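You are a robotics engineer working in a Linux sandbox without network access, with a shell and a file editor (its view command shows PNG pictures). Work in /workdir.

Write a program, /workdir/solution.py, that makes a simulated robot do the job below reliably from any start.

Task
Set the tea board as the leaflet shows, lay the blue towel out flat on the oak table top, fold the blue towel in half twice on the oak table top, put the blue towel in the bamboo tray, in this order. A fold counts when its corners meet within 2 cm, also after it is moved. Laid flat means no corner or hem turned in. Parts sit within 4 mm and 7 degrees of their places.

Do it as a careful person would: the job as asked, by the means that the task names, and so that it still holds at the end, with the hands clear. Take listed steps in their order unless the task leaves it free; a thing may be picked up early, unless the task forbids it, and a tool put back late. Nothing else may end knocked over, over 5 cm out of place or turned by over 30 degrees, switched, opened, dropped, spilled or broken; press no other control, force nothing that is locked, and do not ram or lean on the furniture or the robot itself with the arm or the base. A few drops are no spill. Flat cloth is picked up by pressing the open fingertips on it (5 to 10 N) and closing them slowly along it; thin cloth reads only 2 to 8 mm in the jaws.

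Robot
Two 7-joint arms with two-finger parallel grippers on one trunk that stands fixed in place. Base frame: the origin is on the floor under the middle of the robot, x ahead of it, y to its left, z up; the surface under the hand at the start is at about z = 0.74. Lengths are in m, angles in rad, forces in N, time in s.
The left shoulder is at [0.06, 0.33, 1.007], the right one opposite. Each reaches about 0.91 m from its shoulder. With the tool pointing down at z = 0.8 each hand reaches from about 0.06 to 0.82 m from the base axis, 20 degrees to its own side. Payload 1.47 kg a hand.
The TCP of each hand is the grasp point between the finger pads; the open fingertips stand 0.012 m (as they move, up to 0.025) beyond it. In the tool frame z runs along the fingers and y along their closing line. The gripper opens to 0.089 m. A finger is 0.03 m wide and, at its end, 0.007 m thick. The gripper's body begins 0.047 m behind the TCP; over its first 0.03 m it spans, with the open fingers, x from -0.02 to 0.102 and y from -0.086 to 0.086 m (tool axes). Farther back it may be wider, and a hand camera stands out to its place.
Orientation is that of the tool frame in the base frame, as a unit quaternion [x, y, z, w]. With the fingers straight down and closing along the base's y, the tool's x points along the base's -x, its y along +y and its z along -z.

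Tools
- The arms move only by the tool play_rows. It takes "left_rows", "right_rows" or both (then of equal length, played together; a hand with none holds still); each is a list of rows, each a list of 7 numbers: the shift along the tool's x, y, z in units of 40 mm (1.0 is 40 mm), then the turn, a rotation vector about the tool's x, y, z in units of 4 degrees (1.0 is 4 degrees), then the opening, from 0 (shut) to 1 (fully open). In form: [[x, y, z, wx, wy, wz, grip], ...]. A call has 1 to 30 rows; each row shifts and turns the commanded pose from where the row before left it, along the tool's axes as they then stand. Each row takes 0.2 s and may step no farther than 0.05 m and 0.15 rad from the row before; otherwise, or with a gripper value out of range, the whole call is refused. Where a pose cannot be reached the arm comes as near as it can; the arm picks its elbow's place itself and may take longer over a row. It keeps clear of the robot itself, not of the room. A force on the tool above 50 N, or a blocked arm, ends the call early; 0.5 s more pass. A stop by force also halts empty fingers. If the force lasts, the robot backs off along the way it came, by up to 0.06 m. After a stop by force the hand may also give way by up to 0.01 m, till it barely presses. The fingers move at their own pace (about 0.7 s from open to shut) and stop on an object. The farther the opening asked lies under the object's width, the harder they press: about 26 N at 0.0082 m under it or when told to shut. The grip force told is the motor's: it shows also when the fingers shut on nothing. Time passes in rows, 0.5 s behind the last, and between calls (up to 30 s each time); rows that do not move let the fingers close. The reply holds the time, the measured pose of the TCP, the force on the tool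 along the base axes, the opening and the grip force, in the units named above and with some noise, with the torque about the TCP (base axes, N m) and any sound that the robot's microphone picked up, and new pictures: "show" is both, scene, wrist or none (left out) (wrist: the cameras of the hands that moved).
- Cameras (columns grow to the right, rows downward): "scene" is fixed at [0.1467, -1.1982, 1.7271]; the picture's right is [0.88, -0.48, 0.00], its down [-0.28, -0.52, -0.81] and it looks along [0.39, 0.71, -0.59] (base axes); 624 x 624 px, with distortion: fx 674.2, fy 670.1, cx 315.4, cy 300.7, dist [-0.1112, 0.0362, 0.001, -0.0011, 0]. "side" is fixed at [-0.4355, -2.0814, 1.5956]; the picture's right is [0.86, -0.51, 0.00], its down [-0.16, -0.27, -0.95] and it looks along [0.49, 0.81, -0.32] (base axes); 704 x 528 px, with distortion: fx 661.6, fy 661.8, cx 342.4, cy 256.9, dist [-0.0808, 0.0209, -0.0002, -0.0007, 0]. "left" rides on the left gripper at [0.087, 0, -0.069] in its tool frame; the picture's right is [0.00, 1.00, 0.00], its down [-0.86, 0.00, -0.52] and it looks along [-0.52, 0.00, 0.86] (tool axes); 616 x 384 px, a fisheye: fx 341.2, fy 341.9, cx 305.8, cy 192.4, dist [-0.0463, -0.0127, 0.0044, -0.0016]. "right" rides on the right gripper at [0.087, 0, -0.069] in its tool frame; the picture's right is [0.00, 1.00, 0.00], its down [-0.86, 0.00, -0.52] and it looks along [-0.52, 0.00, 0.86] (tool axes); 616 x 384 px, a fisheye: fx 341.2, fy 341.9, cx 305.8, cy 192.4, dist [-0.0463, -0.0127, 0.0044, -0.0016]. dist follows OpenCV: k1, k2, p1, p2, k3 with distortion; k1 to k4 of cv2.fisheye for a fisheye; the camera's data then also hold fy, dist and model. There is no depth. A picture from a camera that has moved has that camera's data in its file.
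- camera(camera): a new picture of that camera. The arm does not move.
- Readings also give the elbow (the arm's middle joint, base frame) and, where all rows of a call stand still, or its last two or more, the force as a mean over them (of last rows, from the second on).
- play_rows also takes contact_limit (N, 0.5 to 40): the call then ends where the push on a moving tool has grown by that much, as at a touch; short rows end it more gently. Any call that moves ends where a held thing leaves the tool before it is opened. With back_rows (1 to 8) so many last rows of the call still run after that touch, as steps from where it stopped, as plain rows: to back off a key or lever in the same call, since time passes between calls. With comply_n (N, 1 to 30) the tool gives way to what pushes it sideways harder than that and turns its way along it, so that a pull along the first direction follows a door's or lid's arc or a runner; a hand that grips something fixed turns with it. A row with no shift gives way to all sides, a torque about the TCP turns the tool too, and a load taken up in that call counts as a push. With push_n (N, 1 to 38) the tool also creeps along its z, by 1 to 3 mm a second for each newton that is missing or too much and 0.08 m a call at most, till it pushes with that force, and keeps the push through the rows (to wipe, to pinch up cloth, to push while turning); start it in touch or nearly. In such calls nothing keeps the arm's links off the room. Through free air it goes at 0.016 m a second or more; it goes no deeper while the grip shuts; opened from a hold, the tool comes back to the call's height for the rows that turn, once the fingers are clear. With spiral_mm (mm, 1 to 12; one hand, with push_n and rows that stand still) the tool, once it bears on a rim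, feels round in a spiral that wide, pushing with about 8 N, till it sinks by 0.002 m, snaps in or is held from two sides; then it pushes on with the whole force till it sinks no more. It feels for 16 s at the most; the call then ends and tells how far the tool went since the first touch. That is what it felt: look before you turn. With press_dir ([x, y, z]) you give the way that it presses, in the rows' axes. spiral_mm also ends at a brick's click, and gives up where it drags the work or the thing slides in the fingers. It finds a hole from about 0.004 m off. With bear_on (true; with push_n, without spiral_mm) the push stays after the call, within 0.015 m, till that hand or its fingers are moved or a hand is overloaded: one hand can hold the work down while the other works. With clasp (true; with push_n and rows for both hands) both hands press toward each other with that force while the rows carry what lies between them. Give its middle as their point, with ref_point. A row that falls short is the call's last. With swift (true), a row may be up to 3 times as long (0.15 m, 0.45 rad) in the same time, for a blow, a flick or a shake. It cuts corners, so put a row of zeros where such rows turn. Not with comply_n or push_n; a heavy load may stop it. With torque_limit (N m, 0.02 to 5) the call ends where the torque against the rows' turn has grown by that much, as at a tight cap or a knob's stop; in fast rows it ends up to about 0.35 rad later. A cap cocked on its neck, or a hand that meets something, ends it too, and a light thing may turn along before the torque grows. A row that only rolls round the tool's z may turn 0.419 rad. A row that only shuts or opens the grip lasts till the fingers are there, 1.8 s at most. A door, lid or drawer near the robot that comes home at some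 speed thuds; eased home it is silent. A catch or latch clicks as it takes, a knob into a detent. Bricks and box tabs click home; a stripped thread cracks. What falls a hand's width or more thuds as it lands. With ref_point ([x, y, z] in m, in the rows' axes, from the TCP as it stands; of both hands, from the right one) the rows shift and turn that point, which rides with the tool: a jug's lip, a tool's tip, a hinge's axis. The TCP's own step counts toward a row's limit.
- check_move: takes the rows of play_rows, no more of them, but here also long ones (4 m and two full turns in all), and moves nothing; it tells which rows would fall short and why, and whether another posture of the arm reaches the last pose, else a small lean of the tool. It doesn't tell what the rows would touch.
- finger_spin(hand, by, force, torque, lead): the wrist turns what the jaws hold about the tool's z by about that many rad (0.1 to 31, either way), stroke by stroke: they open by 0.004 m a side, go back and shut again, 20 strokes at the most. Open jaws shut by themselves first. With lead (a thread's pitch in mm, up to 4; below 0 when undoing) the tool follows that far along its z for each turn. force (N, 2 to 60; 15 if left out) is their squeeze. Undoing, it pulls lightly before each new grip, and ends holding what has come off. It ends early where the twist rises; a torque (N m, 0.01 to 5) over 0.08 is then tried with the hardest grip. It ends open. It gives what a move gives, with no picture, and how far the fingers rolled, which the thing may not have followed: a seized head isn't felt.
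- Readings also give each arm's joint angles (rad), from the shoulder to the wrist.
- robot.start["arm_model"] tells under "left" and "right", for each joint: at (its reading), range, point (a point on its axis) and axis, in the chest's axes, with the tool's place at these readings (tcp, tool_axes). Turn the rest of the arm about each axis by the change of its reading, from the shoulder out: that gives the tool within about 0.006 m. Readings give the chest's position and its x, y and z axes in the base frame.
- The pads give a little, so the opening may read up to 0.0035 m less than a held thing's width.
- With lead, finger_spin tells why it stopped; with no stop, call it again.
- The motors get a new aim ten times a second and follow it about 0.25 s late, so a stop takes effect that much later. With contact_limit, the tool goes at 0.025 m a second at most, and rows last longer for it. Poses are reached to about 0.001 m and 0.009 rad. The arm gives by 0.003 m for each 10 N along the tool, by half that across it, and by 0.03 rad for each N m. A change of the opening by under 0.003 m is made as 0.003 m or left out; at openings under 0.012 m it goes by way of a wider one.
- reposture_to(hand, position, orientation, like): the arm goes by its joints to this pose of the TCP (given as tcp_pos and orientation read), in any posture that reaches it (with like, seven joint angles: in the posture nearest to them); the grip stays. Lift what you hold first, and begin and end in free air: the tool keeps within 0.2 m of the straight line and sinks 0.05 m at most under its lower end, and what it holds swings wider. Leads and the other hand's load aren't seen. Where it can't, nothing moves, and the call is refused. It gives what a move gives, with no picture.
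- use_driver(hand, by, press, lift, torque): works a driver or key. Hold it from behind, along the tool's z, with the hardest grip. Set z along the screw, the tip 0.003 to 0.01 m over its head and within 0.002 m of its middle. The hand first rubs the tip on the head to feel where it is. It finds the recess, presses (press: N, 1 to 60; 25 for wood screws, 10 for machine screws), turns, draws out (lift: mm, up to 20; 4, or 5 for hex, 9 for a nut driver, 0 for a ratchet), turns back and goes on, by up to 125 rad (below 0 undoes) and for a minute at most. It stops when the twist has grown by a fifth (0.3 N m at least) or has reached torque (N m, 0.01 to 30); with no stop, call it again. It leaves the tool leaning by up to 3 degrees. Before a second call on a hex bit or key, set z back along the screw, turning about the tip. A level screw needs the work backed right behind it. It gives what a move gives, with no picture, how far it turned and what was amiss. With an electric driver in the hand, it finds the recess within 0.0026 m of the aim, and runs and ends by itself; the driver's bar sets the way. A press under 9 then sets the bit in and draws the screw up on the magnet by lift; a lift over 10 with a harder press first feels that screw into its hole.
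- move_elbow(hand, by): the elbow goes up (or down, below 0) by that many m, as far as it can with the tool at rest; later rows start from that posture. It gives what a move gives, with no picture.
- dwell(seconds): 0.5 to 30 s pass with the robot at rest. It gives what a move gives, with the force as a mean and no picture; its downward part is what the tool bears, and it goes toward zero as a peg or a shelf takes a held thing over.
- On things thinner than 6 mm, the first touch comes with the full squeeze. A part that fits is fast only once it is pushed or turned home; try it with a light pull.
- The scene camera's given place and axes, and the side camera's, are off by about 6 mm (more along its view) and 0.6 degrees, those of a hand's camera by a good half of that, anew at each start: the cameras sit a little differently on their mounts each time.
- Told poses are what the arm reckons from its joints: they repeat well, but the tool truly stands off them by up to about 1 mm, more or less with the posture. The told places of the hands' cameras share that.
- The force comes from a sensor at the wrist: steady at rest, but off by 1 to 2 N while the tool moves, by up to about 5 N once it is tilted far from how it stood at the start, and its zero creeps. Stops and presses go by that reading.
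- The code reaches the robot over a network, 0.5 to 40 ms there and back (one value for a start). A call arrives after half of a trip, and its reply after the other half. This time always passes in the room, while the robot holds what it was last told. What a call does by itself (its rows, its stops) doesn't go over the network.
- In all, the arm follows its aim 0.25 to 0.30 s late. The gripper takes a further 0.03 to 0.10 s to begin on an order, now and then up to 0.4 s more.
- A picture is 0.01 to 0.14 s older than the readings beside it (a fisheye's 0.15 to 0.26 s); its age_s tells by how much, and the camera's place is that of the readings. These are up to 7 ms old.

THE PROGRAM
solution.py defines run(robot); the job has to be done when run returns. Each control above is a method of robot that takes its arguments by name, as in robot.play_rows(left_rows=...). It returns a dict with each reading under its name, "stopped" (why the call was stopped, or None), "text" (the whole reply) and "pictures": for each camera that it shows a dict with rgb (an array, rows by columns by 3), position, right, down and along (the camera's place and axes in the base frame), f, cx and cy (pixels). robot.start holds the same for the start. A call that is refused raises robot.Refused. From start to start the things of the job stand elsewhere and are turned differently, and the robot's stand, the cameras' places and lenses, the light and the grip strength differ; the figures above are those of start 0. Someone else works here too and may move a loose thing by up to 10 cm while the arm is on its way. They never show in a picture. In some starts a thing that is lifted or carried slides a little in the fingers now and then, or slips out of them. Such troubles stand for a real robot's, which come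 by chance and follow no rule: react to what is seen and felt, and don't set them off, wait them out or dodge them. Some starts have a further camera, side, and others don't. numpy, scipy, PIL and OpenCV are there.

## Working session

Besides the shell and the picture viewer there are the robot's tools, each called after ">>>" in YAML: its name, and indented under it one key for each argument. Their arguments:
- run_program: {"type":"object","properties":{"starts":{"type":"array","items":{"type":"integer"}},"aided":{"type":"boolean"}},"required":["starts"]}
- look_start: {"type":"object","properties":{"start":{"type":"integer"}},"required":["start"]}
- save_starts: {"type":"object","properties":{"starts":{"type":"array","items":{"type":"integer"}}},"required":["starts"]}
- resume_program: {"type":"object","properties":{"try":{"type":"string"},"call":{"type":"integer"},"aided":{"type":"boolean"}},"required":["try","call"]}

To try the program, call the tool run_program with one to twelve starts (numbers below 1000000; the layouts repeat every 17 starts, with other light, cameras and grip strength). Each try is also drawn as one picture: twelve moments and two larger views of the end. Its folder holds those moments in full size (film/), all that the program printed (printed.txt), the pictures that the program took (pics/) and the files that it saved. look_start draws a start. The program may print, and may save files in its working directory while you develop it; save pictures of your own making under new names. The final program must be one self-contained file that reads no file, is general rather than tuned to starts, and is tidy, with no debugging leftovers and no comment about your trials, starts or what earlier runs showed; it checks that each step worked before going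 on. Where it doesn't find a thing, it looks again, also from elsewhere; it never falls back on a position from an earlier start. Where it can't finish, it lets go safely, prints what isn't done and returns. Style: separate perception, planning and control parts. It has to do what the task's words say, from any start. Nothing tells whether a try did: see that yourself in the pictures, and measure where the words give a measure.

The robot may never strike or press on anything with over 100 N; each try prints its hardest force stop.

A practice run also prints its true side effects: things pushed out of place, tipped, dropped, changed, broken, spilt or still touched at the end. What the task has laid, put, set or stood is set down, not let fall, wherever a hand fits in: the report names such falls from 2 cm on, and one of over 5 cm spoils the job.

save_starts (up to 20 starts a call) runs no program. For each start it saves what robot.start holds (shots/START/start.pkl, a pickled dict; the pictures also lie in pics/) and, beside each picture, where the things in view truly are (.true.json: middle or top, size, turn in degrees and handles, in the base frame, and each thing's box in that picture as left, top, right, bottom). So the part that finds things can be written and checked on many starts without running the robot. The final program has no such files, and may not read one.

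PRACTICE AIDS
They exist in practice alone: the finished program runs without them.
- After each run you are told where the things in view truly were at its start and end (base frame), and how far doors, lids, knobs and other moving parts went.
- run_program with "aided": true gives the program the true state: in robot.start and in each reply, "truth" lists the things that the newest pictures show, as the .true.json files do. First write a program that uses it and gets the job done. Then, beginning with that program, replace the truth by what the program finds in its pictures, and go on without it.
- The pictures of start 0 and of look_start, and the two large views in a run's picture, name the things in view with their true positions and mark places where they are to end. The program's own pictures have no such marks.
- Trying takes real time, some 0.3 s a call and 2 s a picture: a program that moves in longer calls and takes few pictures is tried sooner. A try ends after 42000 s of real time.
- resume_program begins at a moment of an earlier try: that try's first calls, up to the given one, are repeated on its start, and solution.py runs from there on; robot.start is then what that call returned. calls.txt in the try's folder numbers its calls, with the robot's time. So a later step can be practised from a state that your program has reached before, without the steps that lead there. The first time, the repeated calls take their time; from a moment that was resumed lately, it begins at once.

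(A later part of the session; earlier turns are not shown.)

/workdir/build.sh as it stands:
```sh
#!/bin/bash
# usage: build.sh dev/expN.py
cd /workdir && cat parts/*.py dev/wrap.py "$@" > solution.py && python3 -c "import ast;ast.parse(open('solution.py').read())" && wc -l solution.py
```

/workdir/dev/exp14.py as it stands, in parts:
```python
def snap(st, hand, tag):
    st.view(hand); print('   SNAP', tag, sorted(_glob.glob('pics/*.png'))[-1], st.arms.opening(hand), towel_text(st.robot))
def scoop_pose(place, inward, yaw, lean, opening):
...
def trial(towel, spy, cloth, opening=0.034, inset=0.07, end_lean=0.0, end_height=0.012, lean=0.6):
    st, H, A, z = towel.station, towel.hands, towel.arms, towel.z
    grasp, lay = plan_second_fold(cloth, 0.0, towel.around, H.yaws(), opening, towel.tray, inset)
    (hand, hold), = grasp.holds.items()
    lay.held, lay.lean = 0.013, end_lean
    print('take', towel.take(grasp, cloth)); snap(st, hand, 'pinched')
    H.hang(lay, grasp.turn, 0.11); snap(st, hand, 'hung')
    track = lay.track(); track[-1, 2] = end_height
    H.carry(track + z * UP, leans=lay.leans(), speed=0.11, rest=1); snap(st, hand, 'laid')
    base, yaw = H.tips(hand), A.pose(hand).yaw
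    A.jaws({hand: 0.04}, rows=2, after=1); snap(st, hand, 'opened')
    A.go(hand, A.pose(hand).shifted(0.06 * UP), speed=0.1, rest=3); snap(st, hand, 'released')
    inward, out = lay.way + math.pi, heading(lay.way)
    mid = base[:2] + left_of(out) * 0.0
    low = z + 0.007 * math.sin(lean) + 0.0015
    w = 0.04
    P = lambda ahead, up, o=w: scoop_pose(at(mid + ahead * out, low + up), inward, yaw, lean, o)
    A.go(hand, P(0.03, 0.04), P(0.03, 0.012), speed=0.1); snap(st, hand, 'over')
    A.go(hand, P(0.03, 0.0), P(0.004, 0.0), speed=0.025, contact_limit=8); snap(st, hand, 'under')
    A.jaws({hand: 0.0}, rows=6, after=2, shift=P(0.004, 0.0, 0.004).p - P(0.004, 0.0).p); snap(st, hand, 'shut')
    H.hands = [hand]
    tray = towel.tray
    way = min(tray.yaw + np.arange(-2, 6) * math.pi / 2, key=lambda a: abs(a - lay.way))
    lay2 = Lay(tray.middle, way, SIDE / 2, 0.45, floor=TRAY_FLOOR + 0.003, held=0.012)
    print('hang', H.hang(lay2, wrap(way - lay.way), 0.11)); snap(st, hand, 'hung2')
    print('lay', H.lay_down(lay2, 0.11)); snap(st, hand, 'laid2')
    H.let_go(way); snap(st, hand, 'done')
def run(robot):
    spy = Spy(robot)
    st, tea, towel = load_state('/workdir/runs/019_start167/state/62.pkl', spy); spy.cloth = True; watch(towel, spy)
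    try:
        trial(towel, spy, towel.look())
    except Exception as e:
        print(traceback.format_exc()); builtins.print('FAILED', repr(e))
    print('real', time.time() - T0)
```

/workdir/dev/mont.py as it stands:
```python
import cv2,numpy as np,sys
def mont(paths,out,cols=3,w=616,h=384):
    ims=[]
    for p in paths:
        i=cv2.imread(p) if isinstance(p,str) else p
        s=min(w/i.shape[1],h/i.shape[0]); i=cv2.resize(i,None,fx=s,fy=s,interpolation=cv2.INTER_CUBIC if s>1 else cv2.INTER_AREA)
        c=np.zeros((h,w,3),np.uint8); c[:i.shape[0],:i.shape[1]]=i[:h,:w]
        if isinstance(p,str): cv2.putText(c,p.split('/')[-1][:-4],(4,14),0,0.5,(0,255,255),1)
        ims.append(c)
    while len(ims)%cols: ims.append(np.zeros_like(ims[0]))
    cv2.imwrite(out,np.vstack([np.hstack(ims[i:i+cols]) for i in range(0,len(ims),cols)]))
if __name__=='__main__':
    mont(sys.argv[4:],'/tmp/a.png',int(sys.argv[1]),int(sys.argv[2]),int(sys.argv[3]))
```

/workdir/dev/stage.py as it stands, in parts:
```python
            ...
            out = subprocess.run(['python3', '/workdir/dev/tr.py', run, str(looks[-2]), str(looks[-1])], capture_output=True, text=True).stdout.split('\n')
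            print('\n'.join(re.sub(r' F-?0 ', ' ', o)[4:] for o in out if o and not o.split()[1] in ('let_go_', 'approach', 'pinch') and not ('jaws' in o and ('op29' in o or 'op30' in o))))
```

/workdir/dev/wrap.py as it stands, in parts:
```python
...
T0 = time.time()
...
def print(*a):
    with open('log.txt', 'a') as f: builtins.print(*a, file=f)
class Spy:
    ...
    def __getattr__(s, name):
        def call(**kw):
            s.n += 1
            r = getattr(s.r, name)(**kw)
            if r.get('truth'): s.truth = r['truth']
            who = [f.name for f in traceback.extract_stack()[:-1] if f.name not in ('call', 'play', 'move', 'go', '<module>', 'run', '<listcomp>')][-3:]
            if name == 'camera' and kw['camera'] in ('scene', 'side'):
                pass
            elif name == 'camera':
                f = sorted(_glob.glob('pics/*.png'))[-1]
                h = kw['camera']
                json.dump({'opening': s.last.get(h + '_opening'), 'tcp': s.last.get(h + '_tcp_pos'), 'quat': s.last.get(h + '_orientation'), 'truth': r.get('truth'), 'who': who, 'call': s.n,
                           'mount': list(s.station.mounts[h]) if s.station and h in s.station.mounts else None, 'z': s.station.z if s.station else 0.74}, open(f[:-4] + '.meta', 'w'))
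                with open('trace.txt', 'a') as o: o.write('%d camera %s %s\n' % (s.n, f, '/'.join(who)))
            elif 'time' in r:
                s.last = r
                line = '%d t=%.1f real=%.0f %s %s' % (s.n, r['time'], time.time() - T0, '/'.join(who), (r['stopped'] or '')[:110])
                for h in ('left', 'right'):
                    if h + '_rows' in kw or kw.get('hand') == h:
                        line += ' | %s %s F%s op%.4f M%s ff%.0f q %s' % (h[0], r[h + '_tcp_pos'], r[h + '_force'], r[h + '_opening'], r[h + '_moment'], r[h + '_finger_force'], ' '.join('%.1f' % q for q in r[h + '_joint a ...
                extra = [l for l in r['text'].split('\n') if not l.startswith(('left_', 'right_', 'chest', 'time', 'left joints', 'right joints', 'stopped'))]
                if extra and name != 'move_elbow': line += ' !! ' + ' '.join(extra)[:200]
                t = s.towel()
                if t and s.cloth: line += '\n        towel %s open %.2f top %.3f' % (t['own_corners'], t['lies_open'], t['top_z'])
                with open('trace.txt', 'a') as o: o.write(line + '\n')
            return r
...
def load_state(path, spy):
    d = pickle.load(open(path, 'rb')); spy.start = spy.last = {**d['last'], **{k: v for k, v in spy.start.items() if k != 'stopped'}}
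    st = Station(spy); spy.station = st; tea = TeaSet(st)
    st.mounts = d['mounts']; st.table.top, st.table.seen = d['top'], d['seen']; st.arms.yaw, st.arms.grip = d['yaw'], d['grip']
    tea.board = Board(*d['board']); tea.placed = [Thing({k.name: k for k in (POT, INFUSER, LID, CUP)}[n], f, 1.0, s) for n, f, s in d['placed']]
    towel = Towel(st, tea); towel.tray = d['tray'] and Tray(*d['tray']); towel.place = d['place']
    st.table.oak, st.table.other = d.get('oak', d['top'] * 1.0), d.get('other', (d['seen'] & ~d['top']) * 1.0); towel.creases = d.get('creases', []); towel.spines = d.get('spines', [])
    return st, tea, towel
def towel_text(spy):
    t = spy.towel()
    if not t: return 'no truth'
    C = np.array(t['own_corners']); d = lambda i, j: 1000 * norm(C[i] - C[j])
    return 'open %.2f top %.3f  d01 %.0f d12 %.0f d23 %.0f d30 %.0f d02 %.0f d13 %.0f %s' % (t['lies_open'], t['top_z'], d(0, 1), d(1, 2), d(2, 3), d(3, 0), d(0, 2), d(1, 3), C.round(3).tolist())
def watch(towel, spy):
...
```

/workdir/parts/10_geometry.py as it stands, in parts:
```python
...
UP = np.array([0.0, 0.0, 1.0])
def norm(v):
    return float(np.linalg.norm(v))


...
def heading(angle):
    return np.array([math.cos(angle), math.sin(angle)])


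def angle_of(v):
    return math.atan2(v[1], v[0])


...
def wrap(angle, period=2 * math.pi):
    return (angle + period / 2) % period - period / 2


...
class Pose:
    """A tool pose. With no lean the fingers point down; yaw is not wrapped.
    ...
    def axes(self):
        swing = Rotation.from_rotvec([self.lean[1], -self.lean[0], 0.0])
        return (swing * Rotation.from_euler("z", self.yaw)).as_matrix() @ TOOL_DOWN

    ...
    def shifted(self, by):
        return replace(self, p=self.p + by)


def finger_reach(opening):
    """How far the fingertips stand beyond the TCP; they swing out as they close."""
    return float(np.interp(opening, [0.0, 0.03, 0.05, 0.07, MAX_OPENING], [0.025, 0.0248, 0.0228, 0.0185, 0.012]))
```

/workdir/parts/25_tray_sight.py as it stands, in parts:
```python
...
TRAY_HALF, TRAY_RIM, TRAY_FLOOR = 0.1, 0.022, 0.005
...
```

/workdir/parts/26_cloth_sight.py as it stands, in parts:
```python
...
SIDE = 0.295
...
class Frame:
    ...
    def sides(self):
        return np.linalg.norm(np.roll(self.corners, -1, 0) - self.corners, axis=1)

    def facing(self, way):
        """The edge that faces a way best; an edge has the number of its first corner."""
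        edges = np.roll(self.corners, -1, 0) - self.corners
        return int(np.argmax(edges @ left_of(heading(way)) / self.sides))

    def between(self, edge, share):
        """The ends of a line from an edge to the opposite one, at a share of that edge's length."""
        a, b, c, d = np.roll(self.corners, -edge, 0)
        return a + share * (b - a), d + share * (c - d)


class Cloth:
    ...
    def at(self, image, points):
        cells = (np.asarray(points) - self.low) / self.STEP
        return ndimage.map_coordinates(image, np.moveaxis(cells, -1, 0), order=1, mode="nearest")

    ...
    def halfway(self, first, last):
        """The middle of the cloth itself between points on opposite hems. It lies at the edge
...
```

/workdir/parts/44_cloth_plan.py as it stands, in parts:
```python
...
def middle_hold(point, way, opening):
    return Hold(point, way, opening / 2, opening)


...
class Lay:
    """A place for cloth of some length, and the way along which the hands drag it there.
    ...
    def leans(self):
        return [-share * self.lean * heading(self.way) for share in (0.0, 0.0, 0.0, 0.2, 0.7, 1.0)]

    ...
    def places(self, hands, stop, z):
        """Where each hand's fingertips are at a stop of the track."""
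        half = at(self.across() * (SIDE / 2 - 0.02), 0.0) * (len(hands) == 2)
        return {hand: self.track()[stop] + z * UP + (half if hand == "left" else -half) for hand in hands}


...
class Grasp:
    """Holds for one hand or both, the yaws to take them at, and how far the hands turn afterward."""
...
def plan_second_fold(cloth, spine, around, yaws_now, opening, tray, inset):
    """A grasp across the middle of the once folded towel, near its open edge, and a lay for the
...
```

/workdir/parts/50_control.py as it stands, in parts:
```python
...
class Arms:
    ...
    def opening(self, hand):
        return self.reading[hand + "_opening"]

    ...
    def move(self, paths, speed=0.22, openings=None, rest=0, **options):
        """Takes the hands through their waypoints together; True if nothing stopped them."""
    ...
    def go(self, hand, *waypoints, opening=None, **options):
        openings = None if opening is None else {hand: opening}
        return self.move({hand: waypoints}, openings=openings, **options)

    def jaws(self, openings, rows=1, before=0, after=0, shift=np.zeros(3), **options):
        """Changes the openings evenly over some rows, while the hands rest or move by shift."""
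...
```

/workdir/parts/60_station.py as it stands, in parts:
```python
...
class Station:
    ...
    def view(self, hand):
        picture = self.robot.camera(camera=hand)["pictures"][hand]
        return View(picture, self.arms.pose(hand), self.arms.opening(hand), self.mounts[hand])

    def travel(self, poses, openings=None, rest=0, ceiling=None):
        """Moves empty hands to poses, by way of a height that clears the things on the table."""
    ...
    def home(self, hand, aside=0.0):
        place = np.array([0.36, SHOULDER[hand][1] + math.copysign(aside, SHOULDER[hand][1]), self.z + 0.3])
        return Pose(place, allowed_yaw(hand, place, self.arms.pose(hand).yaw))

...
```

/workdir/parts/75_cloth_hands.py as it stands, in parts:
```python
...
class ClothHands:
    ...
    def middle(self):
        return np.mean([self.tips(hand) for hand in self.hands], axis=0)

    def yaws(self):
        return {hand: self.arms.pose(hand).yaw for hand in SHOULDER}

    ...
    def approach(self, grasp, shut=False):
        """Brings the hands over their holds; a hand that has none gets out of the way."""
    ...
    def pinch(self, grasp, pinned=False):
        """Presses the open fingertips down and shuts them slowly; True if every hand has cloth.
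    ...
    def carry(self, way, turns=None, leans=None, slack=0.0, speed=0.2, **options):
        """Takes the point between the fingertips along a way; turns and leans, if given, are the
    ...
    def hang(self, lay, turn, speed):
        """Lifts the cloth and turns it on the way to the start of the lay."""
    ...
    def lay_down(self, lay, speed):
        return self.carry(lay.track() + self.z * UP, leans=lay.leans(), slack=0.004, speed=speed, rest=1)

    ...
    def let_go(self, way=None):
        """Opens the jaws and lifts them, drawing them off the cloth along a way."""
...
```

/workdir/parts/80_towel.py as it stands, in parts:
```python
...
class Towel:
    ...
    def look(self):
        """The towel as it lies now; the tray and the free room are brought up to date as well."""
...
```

View /tmp/a.png

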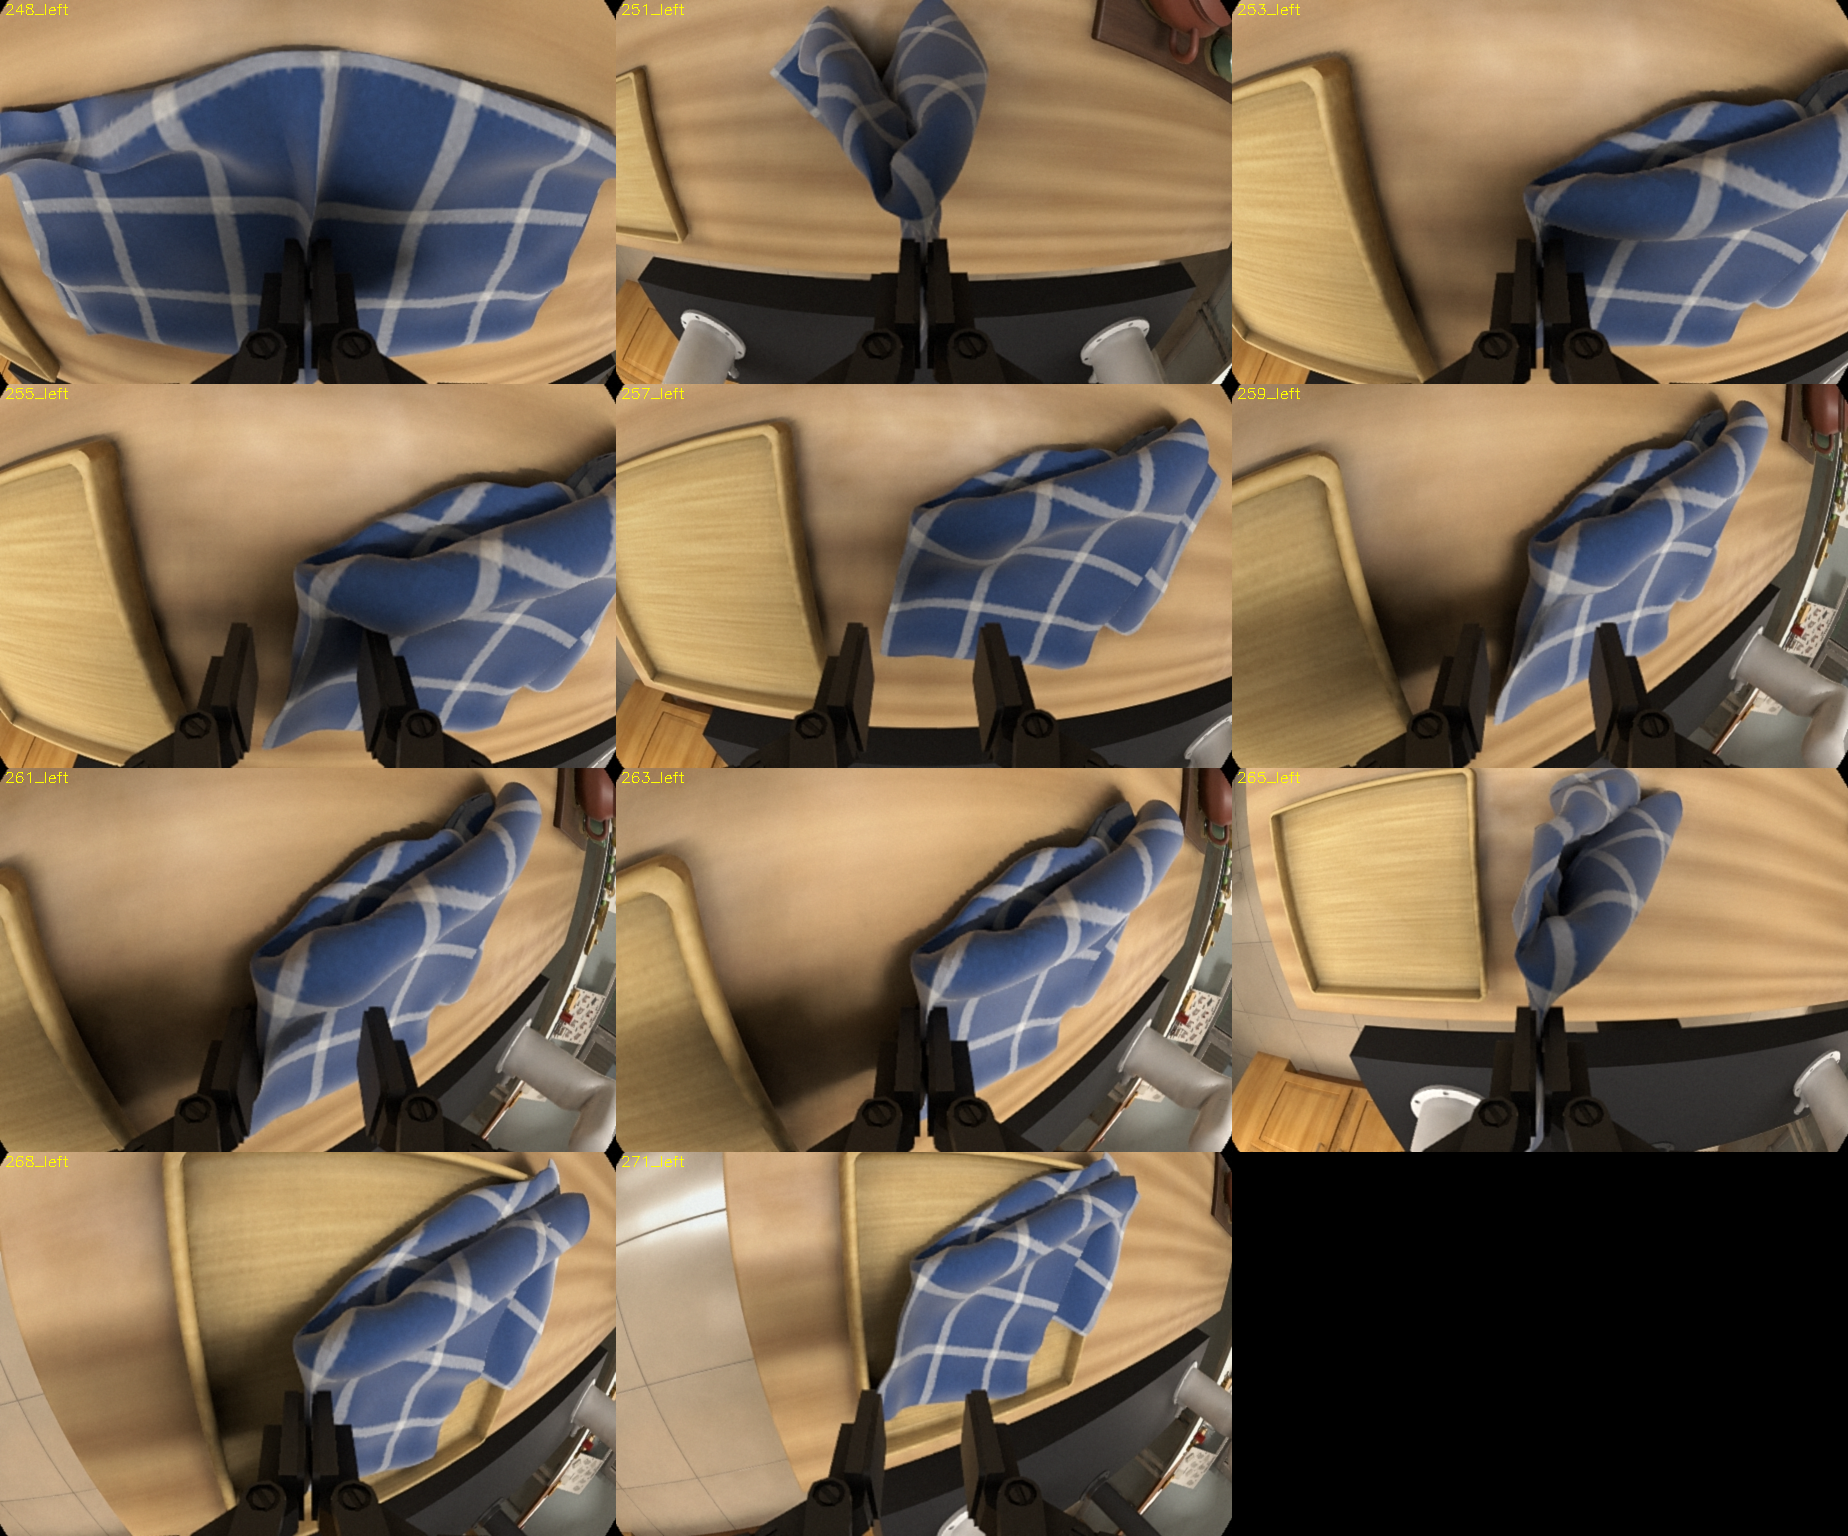

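```bash
cd /workdir
cat > dev/exp15.py <<'EOF'
RUN = int(os.getcwd().split('/')[-1].split('_')[0]) if os.getcwd().split('/')[-1][:3].isdigit() else 0
def snap(st, hand, tag):
    st.view(hand); print('   SNAP', tag, sorted(_glob.glob('pics/*.png'))[-1], st.arms.opening(hand), towel_text(st.robot))
def spread_of(spy):
    C = np.array(spy.towel()['own_corners']); return np.linalg.norm(C[:, None] - C, axis=-1).max()
def scoop_pose(place, inward, yaw, lean, opening):
    pose = Pose(place, yaw, heading(inward) * lean)
    c = at(heading(inward) * math.cos(lean), math.sin(lean))
    return pose.shifted(opening / 2 * c - finger_reach(opening) * pose.axes[:, 2])
def hold_for(cloth, from_spine, opening):
    frame = cloth.frame; edge = (frame.facing(0.0) + 3) % 4
    a, b = frame.between(edge, 1 - from_spine / frame.sides[edge])
    return middle_hold(cloth.halfway(a, b), angle_of(b - a), opening)
def trial(towel, spy, cloth, mode, places, openings, end_lean=0.0, end_height=0.012, lean=0.6):
    st, H, A, z = towel.station, towel.hands, towel.arms, towel.z
    grasp, lay = plan_second_fold(cloth, 0.0, towel.around, H.yaws(), 0.06, towel.tray, 0.07)
    hand = 'left'; lay.held, lay.lean = openings[-1] / 2 - 0.004, end_lean
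    holds = [hold_for(cloth, p, o) for p, o in zip(places, openings)]
    yaw_of = lambda hold, near: near + wrap(hold.inward + math.pi / 2 - near, math.pi)
    if mode == 'two':
        grasp = Grasp({'right': holds[0], 'left': holds[1]}, {'right': yaw_of(holds[0], -math.pi), 'left': yaw_of(holds[1], 0.0)}, 0.0, 0.0)
        poses = {h: k.pose(grasp.yaws[h], z).shifted(0.07 * UP) for h, k in grasp.holds.items()}
        st.travel({'left': poses['left'].shifted([0, 0.14, 0.05]), 'right': poses['right'].shifted([0, -0.14, 0.05])}, {h: k.opening for h, k in grasp.holds.items()}, ceiling=0.15)
        print('approach', A.move({h: [p] for h, p in poses.items()}, speed=0.15, rest=1))
        H.pinch(grasp); snap(st, 'right', 'pinched')
    else:
        grasp = Grasp({hand: holds[0]}, {hand: yaw_of(holds[0], math.pi)}, grasp.turn, 0.0)
        H.approach(grasp); H.pinch(grasp)
        if mode.startswith('pre'):
            snap(st, hand, 'pre')
            A.jaws({hand: 0.025}, rows=2, shift=0.004 * UP); A.go(hand, A.pose(hand).shifted(0.04 * UP), speed=0.1)
            grasp = Grasp({hand: holds[1]}, grasp.yaws, grasp.turn, 0.0); pose = holds[1].pose(grasp.yaws[hand], z)
            A.go(hand, pose.shifted(0.045 * UP), opening=holds[1].opening, speed=0.1, rest=2); snap(st, hand, 'over')
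            if mode == 'prehover':
                A.go(hand, pose.shifted(0.007 * UP), speed=0.05); A.jaws({hand: 0.0}, rows=6, after=2)
            else: H.pinch(grasp)
    snap(st, hand, 'pinched')
    H.hang(lay, grasp.turn, 0.11); snap(st, hand, 'hung')
    if spread_of(spy) > 0.07: return
    track = lay.track(); track[-1, 2] = end_height
    H.carry(track + z * UP, leans=lay.leans(), speed=0.11, rest=1); snap(st, hand, 'laid')
    base, yaw = H.middle(), A.pose(hand).yaw
    A.jaws(dict.fromkeys(H.hands, 0.04), rows=2, after=1)
    A.move({h: [A.pose(h).shifted(0.06 * UP)] for h in H.hands}, speed=0.1, rest=1)
    if mode == 'two': st.travel({'right': st.home('right', 0.1)})
    snap(st, hand, 'released')
    if spread_of(spy) > 0.03: return
    inward, out = lay.way + math.pi, heading(lay.way)
    mid = base[:2] + (0 if mode == 'two' else np.array([places[-1] - 0.074, 0.0]))
    low = z + 0.007 * math.sin(lean) + 0.0015
    w = 0.05
    P = lambda ahead, up, o=w: scoop_pose(at(mid + ahead * out, low + up), inward, yaw, lean, o)
    A.go(hand, P(0.04, 0.05), P(0.04, 0.012), speed=0.1, opening=w); snap(st, hand, 'over')
    A.go(hand, P(0.04, 0.0), P(0.004, 0.0), speed=0.025, contact_limit=8); snap(st, hand, 'under')
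    A.jaws({hand: 0.0}, rows=6, after=2, shift=P(0.004, 0.0, 0.004).p - P(0.004, 0.0).p); snap(st, hand, 'shut')
    H.hands = [hand]
    tray = towel.tray
    way = min(tray.yaw + np.arange(-2, 6) * math.pi / 2, key=lambda a: abs(a - lay.way))
    lay2 = Lay(tray.middle, way, SIDE / 2, 0.45, floor=TRAY_FLOOR + 0.003, held=lay.held)
    H.hang(lay2, wrap(way - lay.way), 0.11); snap(st, hand, 'hung2')
    H.lay_down(lay2, 0.11)
    H.let_go(way); snap(st, hand, 'done')
VARIANTS = [('one', [0.04], [0.062]), ('two', [0.02, 0.125], [0.062, 0.062]), ('prehover', [0.018, 0.075], [0.062, 0.05]), ('one', [0.025], [0.034])]
def run(robot):
    spy = Spy(robot)
    st, tea, towel = load_state('/workdir/runs/019_start167/state/62.pkl', spy); spy.cloth = True; watch(towel, spy)
    try:
        v = VARIANTS[(RUN - 23) % len(VARIANTS)]; print('VARIANT', v)
        trial(towel, spy, towel.look(), *v)
    except Exception as e:
        print(traceback.format_exc()); builtins.print('FAILED', repr(e))
    print('real', time.time() - T0)
EOF
./build.sh dev/exp15.py; cat > dev/snaps.sh <<'EOF'
#!/bin/bash
# usage: snaps.sh RUNDIR... ; montage of SNAP pictures
cd /workdir; F=""
for r in "$@"; do echo "== $r"; grep -E "VARIANT|FAILED|Error|approach" runs/$r/log.txt; grep SNAP runs/$r/log.txt | sed -E 's/pics\///; s/ +SNAP //; s/0\.([0-9]{3})([],])/\1\2/g' | cut -c1-200; F="$F $(grep SNAP runs/$r/log.txt | awk -v r=$r '{print "runs/"r"/"$3}')"; done
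python3 dev/mont.py ${COLS:-4} ${W:-462} ${H:-288} $F
EOF
chmod +x dev/snaps.sh
```

```text
2215 solution.py
```

>>> resume_program:
  try: "019_start167"
  call: 200
  aided: true

```text
start 167: the program ran to its end; ended at 387 s after 15 calls; force stops 0; side effects: none; picture: runs/023_start167/film.png
truly, at the start (base frame, m): tea board middle [0.543, -0.286, 0.748], turned -97.0 degrees; clay teapot middle [0.347, -0.382, 0.772], turned -90.0 degrees; tea infuser middle [0.476, -0.091, 0.759], turned 125.0 degrees; teapot lid middle [0.388, -0.274, 0.756], turned -62.0 degrees; tea cup middle [0.343, -0.135, 0.76], turned 107.0 degrees; tea cup middle [0.357, -0.026, 0.76], turned 153.0 degrees; tea cup middle [0.3, -0.286, 0.76], turned -10.0 degrees; tea cup middle [0.381, -0.467, 0.76], turned 6.0 degrees; blue towel middle [0.49, 0.079, 0.757], its own corners [[0.514, 0.137, 0.749], [0.532, 0.014, 0.741], [0.373, 0.009, 0.741], [0.468, 0.205, 0.741]], 31% lying open; oak table top top [0.565, 0.01, 0.74], turned -90.0 degrees; cloth tray top [0.38, 0.36, 0.745], turned -90.0 degrees; bamboo tray middle [0.38, 0.36, 0.751], turned -90.0 degrees; tea set leaflet middle [0.762, -0.204, 0.873], turned -88.0 degrees
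truly, at the end (base frame, m): tea board middle [0.543, -0.286, 0.748], turned -97.0 degrees; clay teapot middle [0.551, -0.219, 0.784], turned -97.0 degrees; teapot lid middle [0.552, -0.219, 0.827], turned -62.0 degrees; tea cup middle [0.505, -0.304, 0.772], turned 107.0 degrees; tea cup middle [0.498, -0.371, 0.772], turned 153.0 degrees; tea cup middle [0.568, -0.377, 0.772], turned -17.0 degrees; tea cup middle [0.577, -0.312, 0.772], turned 6.0 degrees; blue towel middle [0.389, 0.132, 0.752], its own corners [[0.378, 0.062, 0.757], [0.348, 0.04, 0.743], [0.332, 0.042, 0.741], [0.383, 0.064, 0.741]], 25% lying open; oak table top top [0.565, 0.01, 0.74], turned -90.0 degrees; cloth tray top [0.38, 0.36, 0.745], turned -90.0 degrees; bamboo tray middle [0.38, 0.36, 0.751], turned -90.0 degrees
```

>>> resume_program:
  try: "019_start167"
  call: 200
  aided: true

```text
start 167: the program ran to its end; ended at 385 s after 19 calls; force stops 0; side effects: none; picture: runs/024_start167/film.png
truly, at the start (base frame, m): tea board middle [0.543, -0.286, 0.748], turned -97.0 degrees; clay teapot middle [0.347, -0.382, 0.772], turned -90.0 degrees; tea infuser middle [0.476, -0.091, 0.759], turned 125.0 degrees; teapot lid middle [0.388, -0.274, 0.756], turned -62.0 degrees; tea cup middle [0.343, -0.135, 0.76], turned 107.0 degrees; tea cup middle [0.357, -0.026, 0.76], turned 153.0 degrees; tea cup middle [0.3, -0.286, 0.76], turned -10.0 degrees; tea cup middle [0.381, -0.467, 0.76], turned 6.0 degrees; blue towel middle [0.49, 0.079, 0.757], its own corners [[0.514, 0.137, 0.749], [0.532, 0.014, 0.741], [0.373, 0.009, 0.741], [0.468, 0.205, 0.741]], 31% lying open; oak table top top [0.565, 0.01, 0.74], turned -90.0 degrees; cloth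 tray top [0.38, 0.36, 0.745], turned -90.0 degrees; bamboo tray middle [0.38, 0.36, 0.751], turned -90.0 degrees; tea set leaflet middle [0.762, -0.204, 0.873], turned -88.0 degrees
truly, at the end (base frame, m): tea board middle [0.543, -0.286, 0.748], turned -97.0 degrees; clay teapot middle [0.551, -0.219, 0.784], turned -97.0 degrees; tea infuser middle [0.552, -0.219, 0.799], turned 125.0 degrees; teapot lid middle [0.552, -0.219, 0.827], turned -62.0 degrees; tea cup middle [0.505, -0.304, 0.772], turned 107.0 degrees; tea cup middle [0.498, -0.371, 0.772], turned 153.0 degrees; tea cup middle [0.568, -0.377, 0.772], turned -17.0 degrees; tea cup middle [0.577, -0.312, 0.772], turned 6.0 degrees; blue towel middle [0.437, 0.046, 0.743], its own corners [[0.373, 0.197, 0.741], [0.373, -0.099, 0.741], [0.369, -0.105, 0.741], [0.369, 0.191, 0.749]], 49% lying open; oak table top top [0.565, 0.01, 0.74], turned -90.0 degrees; cloth tray top [0.38, 0.36, 0.745], turned -90.0 degrees; tea set leaflet middle [0.762, -0.204, 0.873], turned -88.0 degrees; bamboo tray middle [0.38, 0.36, 0.751], turned -90.0 degrees
```

```bash
cd /workdir; dev/snaps.sh 023_start167 024_start167; grep real runs/02[34]_start167/log.txt | cut -c1-80; cut -c1-330 runs/024_start167/trace.txt | grep -v "^   " | sed -n 3,14p
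```

```text
== 023_start167
VARIANT ('one', [0.04], [0.062])
pinched 248_left.png 0.0047 open 0.41 top 0.774  d01 262 d12 4 d23 261 d30 10 d02 266 d13 257 [[395, 179, 741], [387, -083, 741], [386, -087, 742], [391, 174, 749]]
hung 251_left.png 0.0047 open 0.10 top 0.914  d01 41 d12 14 d23 36 d30 13 d02 35 d13 44 [[363, 014, 741], [347, -024, 745], [343, -012, 752], [369, 013, 752]]
laid 253_left.png 0.0047 open 0.24 top 0.779  d01 40 d12 17 d23 55 d30 20 d02 53 d13 41 [[378, 064, 0.76], [0.35, 041, 742], [333, 043, 741], [383, 066, 741]]
released 256_left.png 0.0395 open 0.25 top 0.782  d01 40 d12 16 d23 56 d30 17 d02 53 d13 42 [[378, 062, 757], [348, 0.04, 743], [332, 042, 741], [383, 064, 741]]
== 024_start167
VARIANT ('two', [0.02, 0.125], [0.062, 0.062])
approach False
pinched 257_right.png 0.062 open 0.49 top 0.763  d01 296 d12 7 d23 296 d30 11 d02 302 d13 290 [[373, 197, 741], [373, -099, 741], [369, -105, 741], [369, 191, 749]]
pinched 258_left.png 0.0625 open 0.49 top 0.763  d01 296 d12 7 d23 296 d30 11 d02 302 d13 290 [[373, 197, 741], [373, -099, 741], [369, -105, 741], [369, 191, 749]]
hung 260_left.png 0.0625 open 0.49 top 0.763  d01 296 d12 7 d23 296 d30 11 d02 302 d13 290 [[373, 197, 741], [373, -099, 741], [369, -105, 741], [369, 191, 749]]
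runs/023_start167/log.txt:LOOK call 2 t 359 real 11 area 0.50 whole 1 open 0 fla
runs/023_start167/log.txt:real 310.63155150413513
runs/024_start167/log.txt:LOOK call 2 t 359 real 9 area 0.50 whole 1 open 0 flat
runs/024_start167/log.txt:real 96.8481216430664
3 t=366.1 real=29 _run_code/trial/travel  | l [0.3923, 0.2084, 0.903] F[-0.6, -0.1, -0.1] op0.0625 M[0.04, -0.08, 0.01] ff0 q 0.8 -0.3 -0.5 2.5 -0.2 0.9 -2.2 | r [0.48, -0.0904, 0.9085] F[0.0, 0.1, 0.3] op0.0620 M[-0.01, 0.03, 0.02] ff0 q 0.1 0.1 0.5 2.1 -0.0 0.9 0.4
4 t=367.5 real=33 _run_code/trial/travel  | l [0.3956, 0.1842, 0.8819] F[-0.6, -0.4, 0.0] op0.0625 M[0.06, -0.11, 0.0] ff0 q 0.9 -0.3 -0.5 2.5 -0.2 0.8 -2.6 | r [0.4927, -0.0937, 0.8804] F[0.2, 0.0, 0.3] op0.0620 M[0.01, 0.05, 0.02] ff0 q 0.1 0.2 0.4 2.1 -0.1 0.9 0.5
5 t=369.7 real=41 _run_module_as_main/_run_code/trial  | l [0.395, 0.0634, 0.8317] F[0.0, 12.0, -3.5] op0.0625 M[-0.9, 0.13, 0.71] ff0 q 1.1 0.1 -0.4 2.4 0.1 0.7 -2.5 | r [0.4954, 0.0407, 0.83] F[-0.9, -12.1, 3.5] op0.0620 M[1.04, 0.12, 0.57] ff0 q 0.1 0.6 0.7 1.8 -0.5 0.9 0.9 !! left hand out of reach, approached as far as the 
6 t=370.5 real=44 _run_code/trial/raise_elbow  | l [0.3949, 0.0632, 0.8318] F[0.3, 11.9, -3.7] op0.0625 M[-0.9, 0.17, 0.7] ff0 q 1.1 0.1 -0.4 2.4 0.1 0.7 -2.5
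7 t=371.9 real=48 _run_code/trial/_rejoin  | l [0.3948, 0.0655, 0.8442] F[0.1, 0.0, -0.1] op0.0625 M[0.01, 0.01, -0.01] ff0 q 1.1 0.1 -0.4 2.4 -0.0 0.7 -2.5 | r [0.4901, 0.0224, 0.8412] F[-0.1, 0.0, 0.4] op0.0620 M[-0.02, 0.01, 0.0] ff0 q 0.1 0.6 0.7 1.8 -0.4 1.0 0.9
8 t=373.2 real=53 _run_module_as_main/_run_code/trial  | l [0.3967, 0.0623, 0.8339] F[1.3, 23.5, -1.9] op0.0625 M[-1.91, 0.19, 1.33] ff0 q 1.1 0.1 -0.4 2.4 0.1 0.7 -2.5 | r [0.4953, 0.0392, 0.8296] F[-1.7, -23.7, 2.6] op0.0620 M[2.07, -0.03, 1.05] ff0 q -0.2 0.9 1.2 1.7 -0.9 1.1 1.2 !! left hand out of reach, approached as far a
9 t=374.1 real=56 _run_code/trial/raise_elbow  | l [0.3966, 0.0618, 0.8335] F[0.5, 23.3, -1.6] op0.0625 M[-1.91, 0.11, 1.29] ff0 q 1.1 0.1 -0.4 2.4 0.1 0.7 -2.5
10 t=375.5 real=61 _run_code/trial/_rejoin  | l [0.3941, 0.0621, 0.845] F[-0.9, 7.5, 1.3] op0.0625 M[-0.88, -0.19, 0.37] ff0 q 1.1 0.1 -0.4 2.4 -0.0 0.7 -2.5 | r [0.4895, 0.0258, 0.8412] F[0.4, -7.8, -1.2] op0.0620 M[0.89, 0.01, 0.32] ff0 q -0.2 0.8 1.2 1.8 -0.9 1.2 1.2
11 t=376.7 real=65 _run_module_as_main/_run_code/trial  | l [0.395, 0.0688, 0.8357] F[0.2, 30.8, -2.8] op0.0625 M[-2.47, 0.15, 1.7] ff0 q 1.1 0.1 -0.4 2.4 0.1 0.7 -2.5 | r [0.4951, 0.0437, 0.8319] F[-0.7, -31.8, 3.4] op0.0620 M[2.79, 0.11, 1.45] ff0 q -0.3 1.2 1.4 1.7 -1.2 1.4 1.3 !! left hand out of reach, approached as far as 
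12 t=377.9 real=70 g/pinch/touch_down  | l [0.3928, 0.07, 0.8294] F[0.7, 30.9, -9.8] op0.0625 M[-2.37, 0.57, 1.72] ff0 q 1.1 0.1 -0.4 2.4 0.1 0.7 -2.5 | r [0.4946, 0.0463, 0.8241] F[-1.0, -30.8, 10.3] op0.0620 M[2.73, 0.4, 1.44] ff0 q -0.3 1.6 1.7 1.7 -1.5 1.7 1.4 !! left hand out of reach, approached as far as the arm can: row 
13 t=378.8 real=73 pinch/touch_down/raise_elbow  | l [0.3927, 0.07, 0.8293] F[0.4, 30.8, -9.6] op0.0625 M[-2.34, 0.53, 1.73] ff0 q 1.1 0.1 -0.4 2.4 0.1 0.7 -2.5
14 t=380.2 real=77 pinch/touch_down/_rejoin  | l [0.395, 0.0684, 0.8358] F[-0.7, 31.3, -9.5] op0.0625 M[-2.42, 0.46, 1.7] ff0 q 1.1 0.1 -0.4 2.4 0.1 0.7 -2.5 | r [0.4955, 0.0436, 0.8316] F[0.1, -31.7, 9.4] op0.0620 M[2.82, 0.43, 1.48] ff0 q -0.3 1.6 1.7 1.7 -1.5 1.7 1.4
```

View /tmp/a.png

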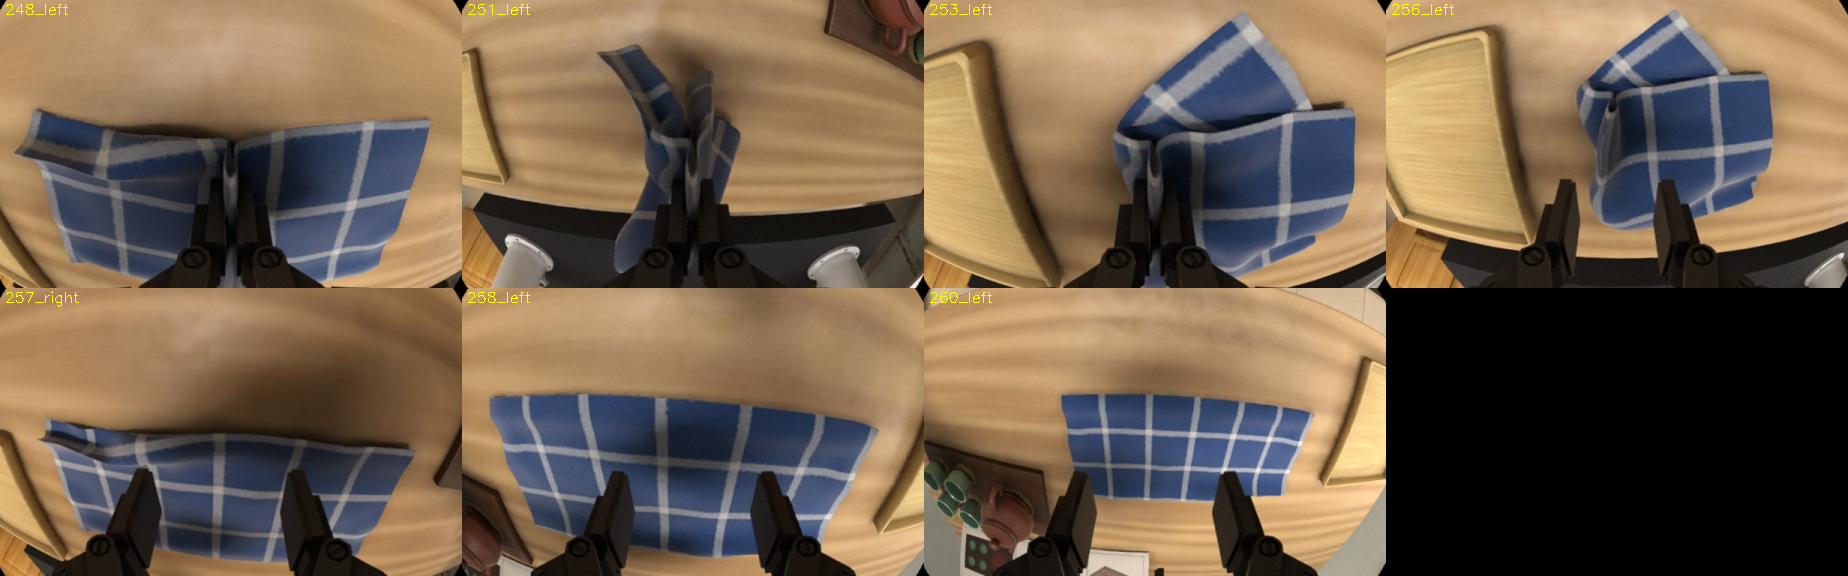

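```bash
cd /workdir
python3 - <<'EOF'
import re
s=open('dev/exp15.py').read()
s=re.sub(r"VARIANTS = .*", "VARIANTS = [('prehover', [0.018, 0.08], [0.062, 0.05]), ('prehover', [0.03, 0.085], [0.062, 0.05])]", s).replace('RUN - 23','RUN - 25')
open('dev/exp15.py','w').write(s)
EOF
./build.sh dev/exp15.py; grep -n -A12 "def hand_boxes" parts/40_plan.py
```

```text
2215 solution.py
25:def hand_boxes(opening):
26-    """The hand as boxes (low and high corner) in the tool's frame, for its side toward +y."""
27-    tip, half = finger_reach(opening), opening / 2
28-    return np.array([[[-0.015, half, tip - 0.014], [0.015, half + 0.007, tip]],
29-                     [[-0.015, half, tip - 0.036], [0.015, half + 0.011, tip - 0.014]],
30-                     [[-0.018, half, -0.047], [0.018, half + 0.03, tip - 0.036]],
31-                     [[-0.02, 0.0, -0.08], [0.04, max(0.06, half + 0.042), -0.047]],
32-                     [[0.04, 0.0, -0.12], [0.112, 0.027, -0.047]],
33-                     [[-0.07, 0.0, -0.26], [0.06, 0.06, -0.08]]])
34-
35-
36-def hand_room(pose, opening, clutter):
37-    """The least distance between the hand and any of the points."""
```

>>> resume_program:
  try: "019_start167"
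  call: 200
  aided: true

```text
start 167: the program ran to its end; ended at 401 s after 22 calls; force stops 0; side effects: none; picture: runs/025_start167/film.png
truly, at the start (base frame, m): tea board middle [0.543, -0.286, 0.748], turned -97.0 degrees; clay teapot middle [0.347, -0.382, 0.772], turned -90.0 degrees; tea infuser middle [0.476, -0.091, 0.759], turned 125.0 degrees; teapot lid middle [0.388, -0.274, 0.756], turned -62.0 degrees; tea cup middle [0.343, -0.135, 0.76], turned 107.0 degrees; tea cup middle [0.357, -0.026, 0.76], turned 153.0 degrees; tea cup middle [0.3, -0.286, 0.76], turned -10.0 degrees; tea cup middle [0.381, -0.467, 0.76], turned 6.0 degrees; blue towel middle [0.49, 0.079, 0.757], its own corners [[0.514, 0.137, 0.749], [0.532, 0.014, 0.741], [0.373, 0.009, 0.741], [0.468, 0.205, 0.741]], 31% lying open; oak table top top [0.565, 0.01, 0.74], turned -90.0 degrees; cloth tray top [0.38, 0.36, 0.745], turned -90.0 degrees; bamboo tray middle [0.38, 0.36, 0.751], turned -90.0 degrees; tea set leaflet middle [0.762, -0.204, 0.873], turned -88.0 degrees
truly, at the end (base frame, m): tea board middle [0.543, -0.286, 0.748], turned -97.0 degrees; clay teapot middle [0.551, -0.219, 0.784], turned -97.0 degrees; teapot lid middle [0.552, -0.219, 0.827], turned -62.0 degrees; tea cup middle [0.505, -0.304, 0.772], turned 107.0 degrees; tea cup middle [0.498, -0.371, 0.772], turned 153.0 degrees; tea cup middle [0.568, -0.377, 0.772], turned -17.0 degrees; tea cup middle [0.577, -0.312, 0.772], turned 6.0 degrees; blue towel middle [0.41, 0.139, 0.745], its own corners [[0.356, 0.06, 0.741], [0.349, 0.059, 0.743], [0.344, 0.061, 0.742], [0.365, 0.087, 0.741]], 26% lying open; oak table top top [0.565, 0.01, 0.74], turned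 -90.0 degrees; cloth tray top [0.38, 0.36, 0.745], turned -90.0 degrees; bamboo tray middle [0.38, 0.36, 0.751], turned -90.0 degrees
```

```bash
cd /workdir; COLS=3 W=616 H=384 dev/snaps.sh 025_start167
```

```text
== 025_start167
VARIANT ('prehover', [0.018, 0.08], [0.062, 0.05])
pre 249_left.png 0.0065 open 0.43 top 0.769  d01 276 d12 6 d23 277 d30 11 d02 282 d13 271 [[399, 185, 741], [396, -091, 741], [396, -097, 741], [394, 0.18, 749]]
over 253_left.png 0.0495 open 0.46 top 0.771  d01 288 d12 6 d23 290 d30 10 d02 294 d13 284 [[395, 191, 741], [391, -097, 741], [0.39, -103, 741], [0.39, 187, 749]]
pinched 256_left.png 0.004 open 0.40 top 0.783  d01 250 d12 3 d23 250 d30 9 d02 253 d13 247 [[389, 0.17, 741], [386, -0.08, 741], [386, -083, 742], [385, 167, 749]]
hung 258_left.png 0.004 open 0.07 top 0.926  d01 4 d12 11 d23 20 d30 20 d02 9 d13 24 [[359, -023, 764], [359, -027, 763], [0.35, -021, 766], [358, -003, 766]]
laid 261_left.png 0.004 open 0.23 top 0.788  d01 7 d12 4 d23 34 d30 28 d02 11 d13 31 [[356, 061, 741], [349, 0.06, 743], [345, 059, 743], [365, 087, 741]]
released 264_left.png 0.04 open 0.26 top 0.759  d01 7 d12 5 d23 33 d30 28 d02 12 d13 32 [[356, 0.06, 741], [349, 059, 743], [344, 061, 742], [365, 087, 741]]
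```

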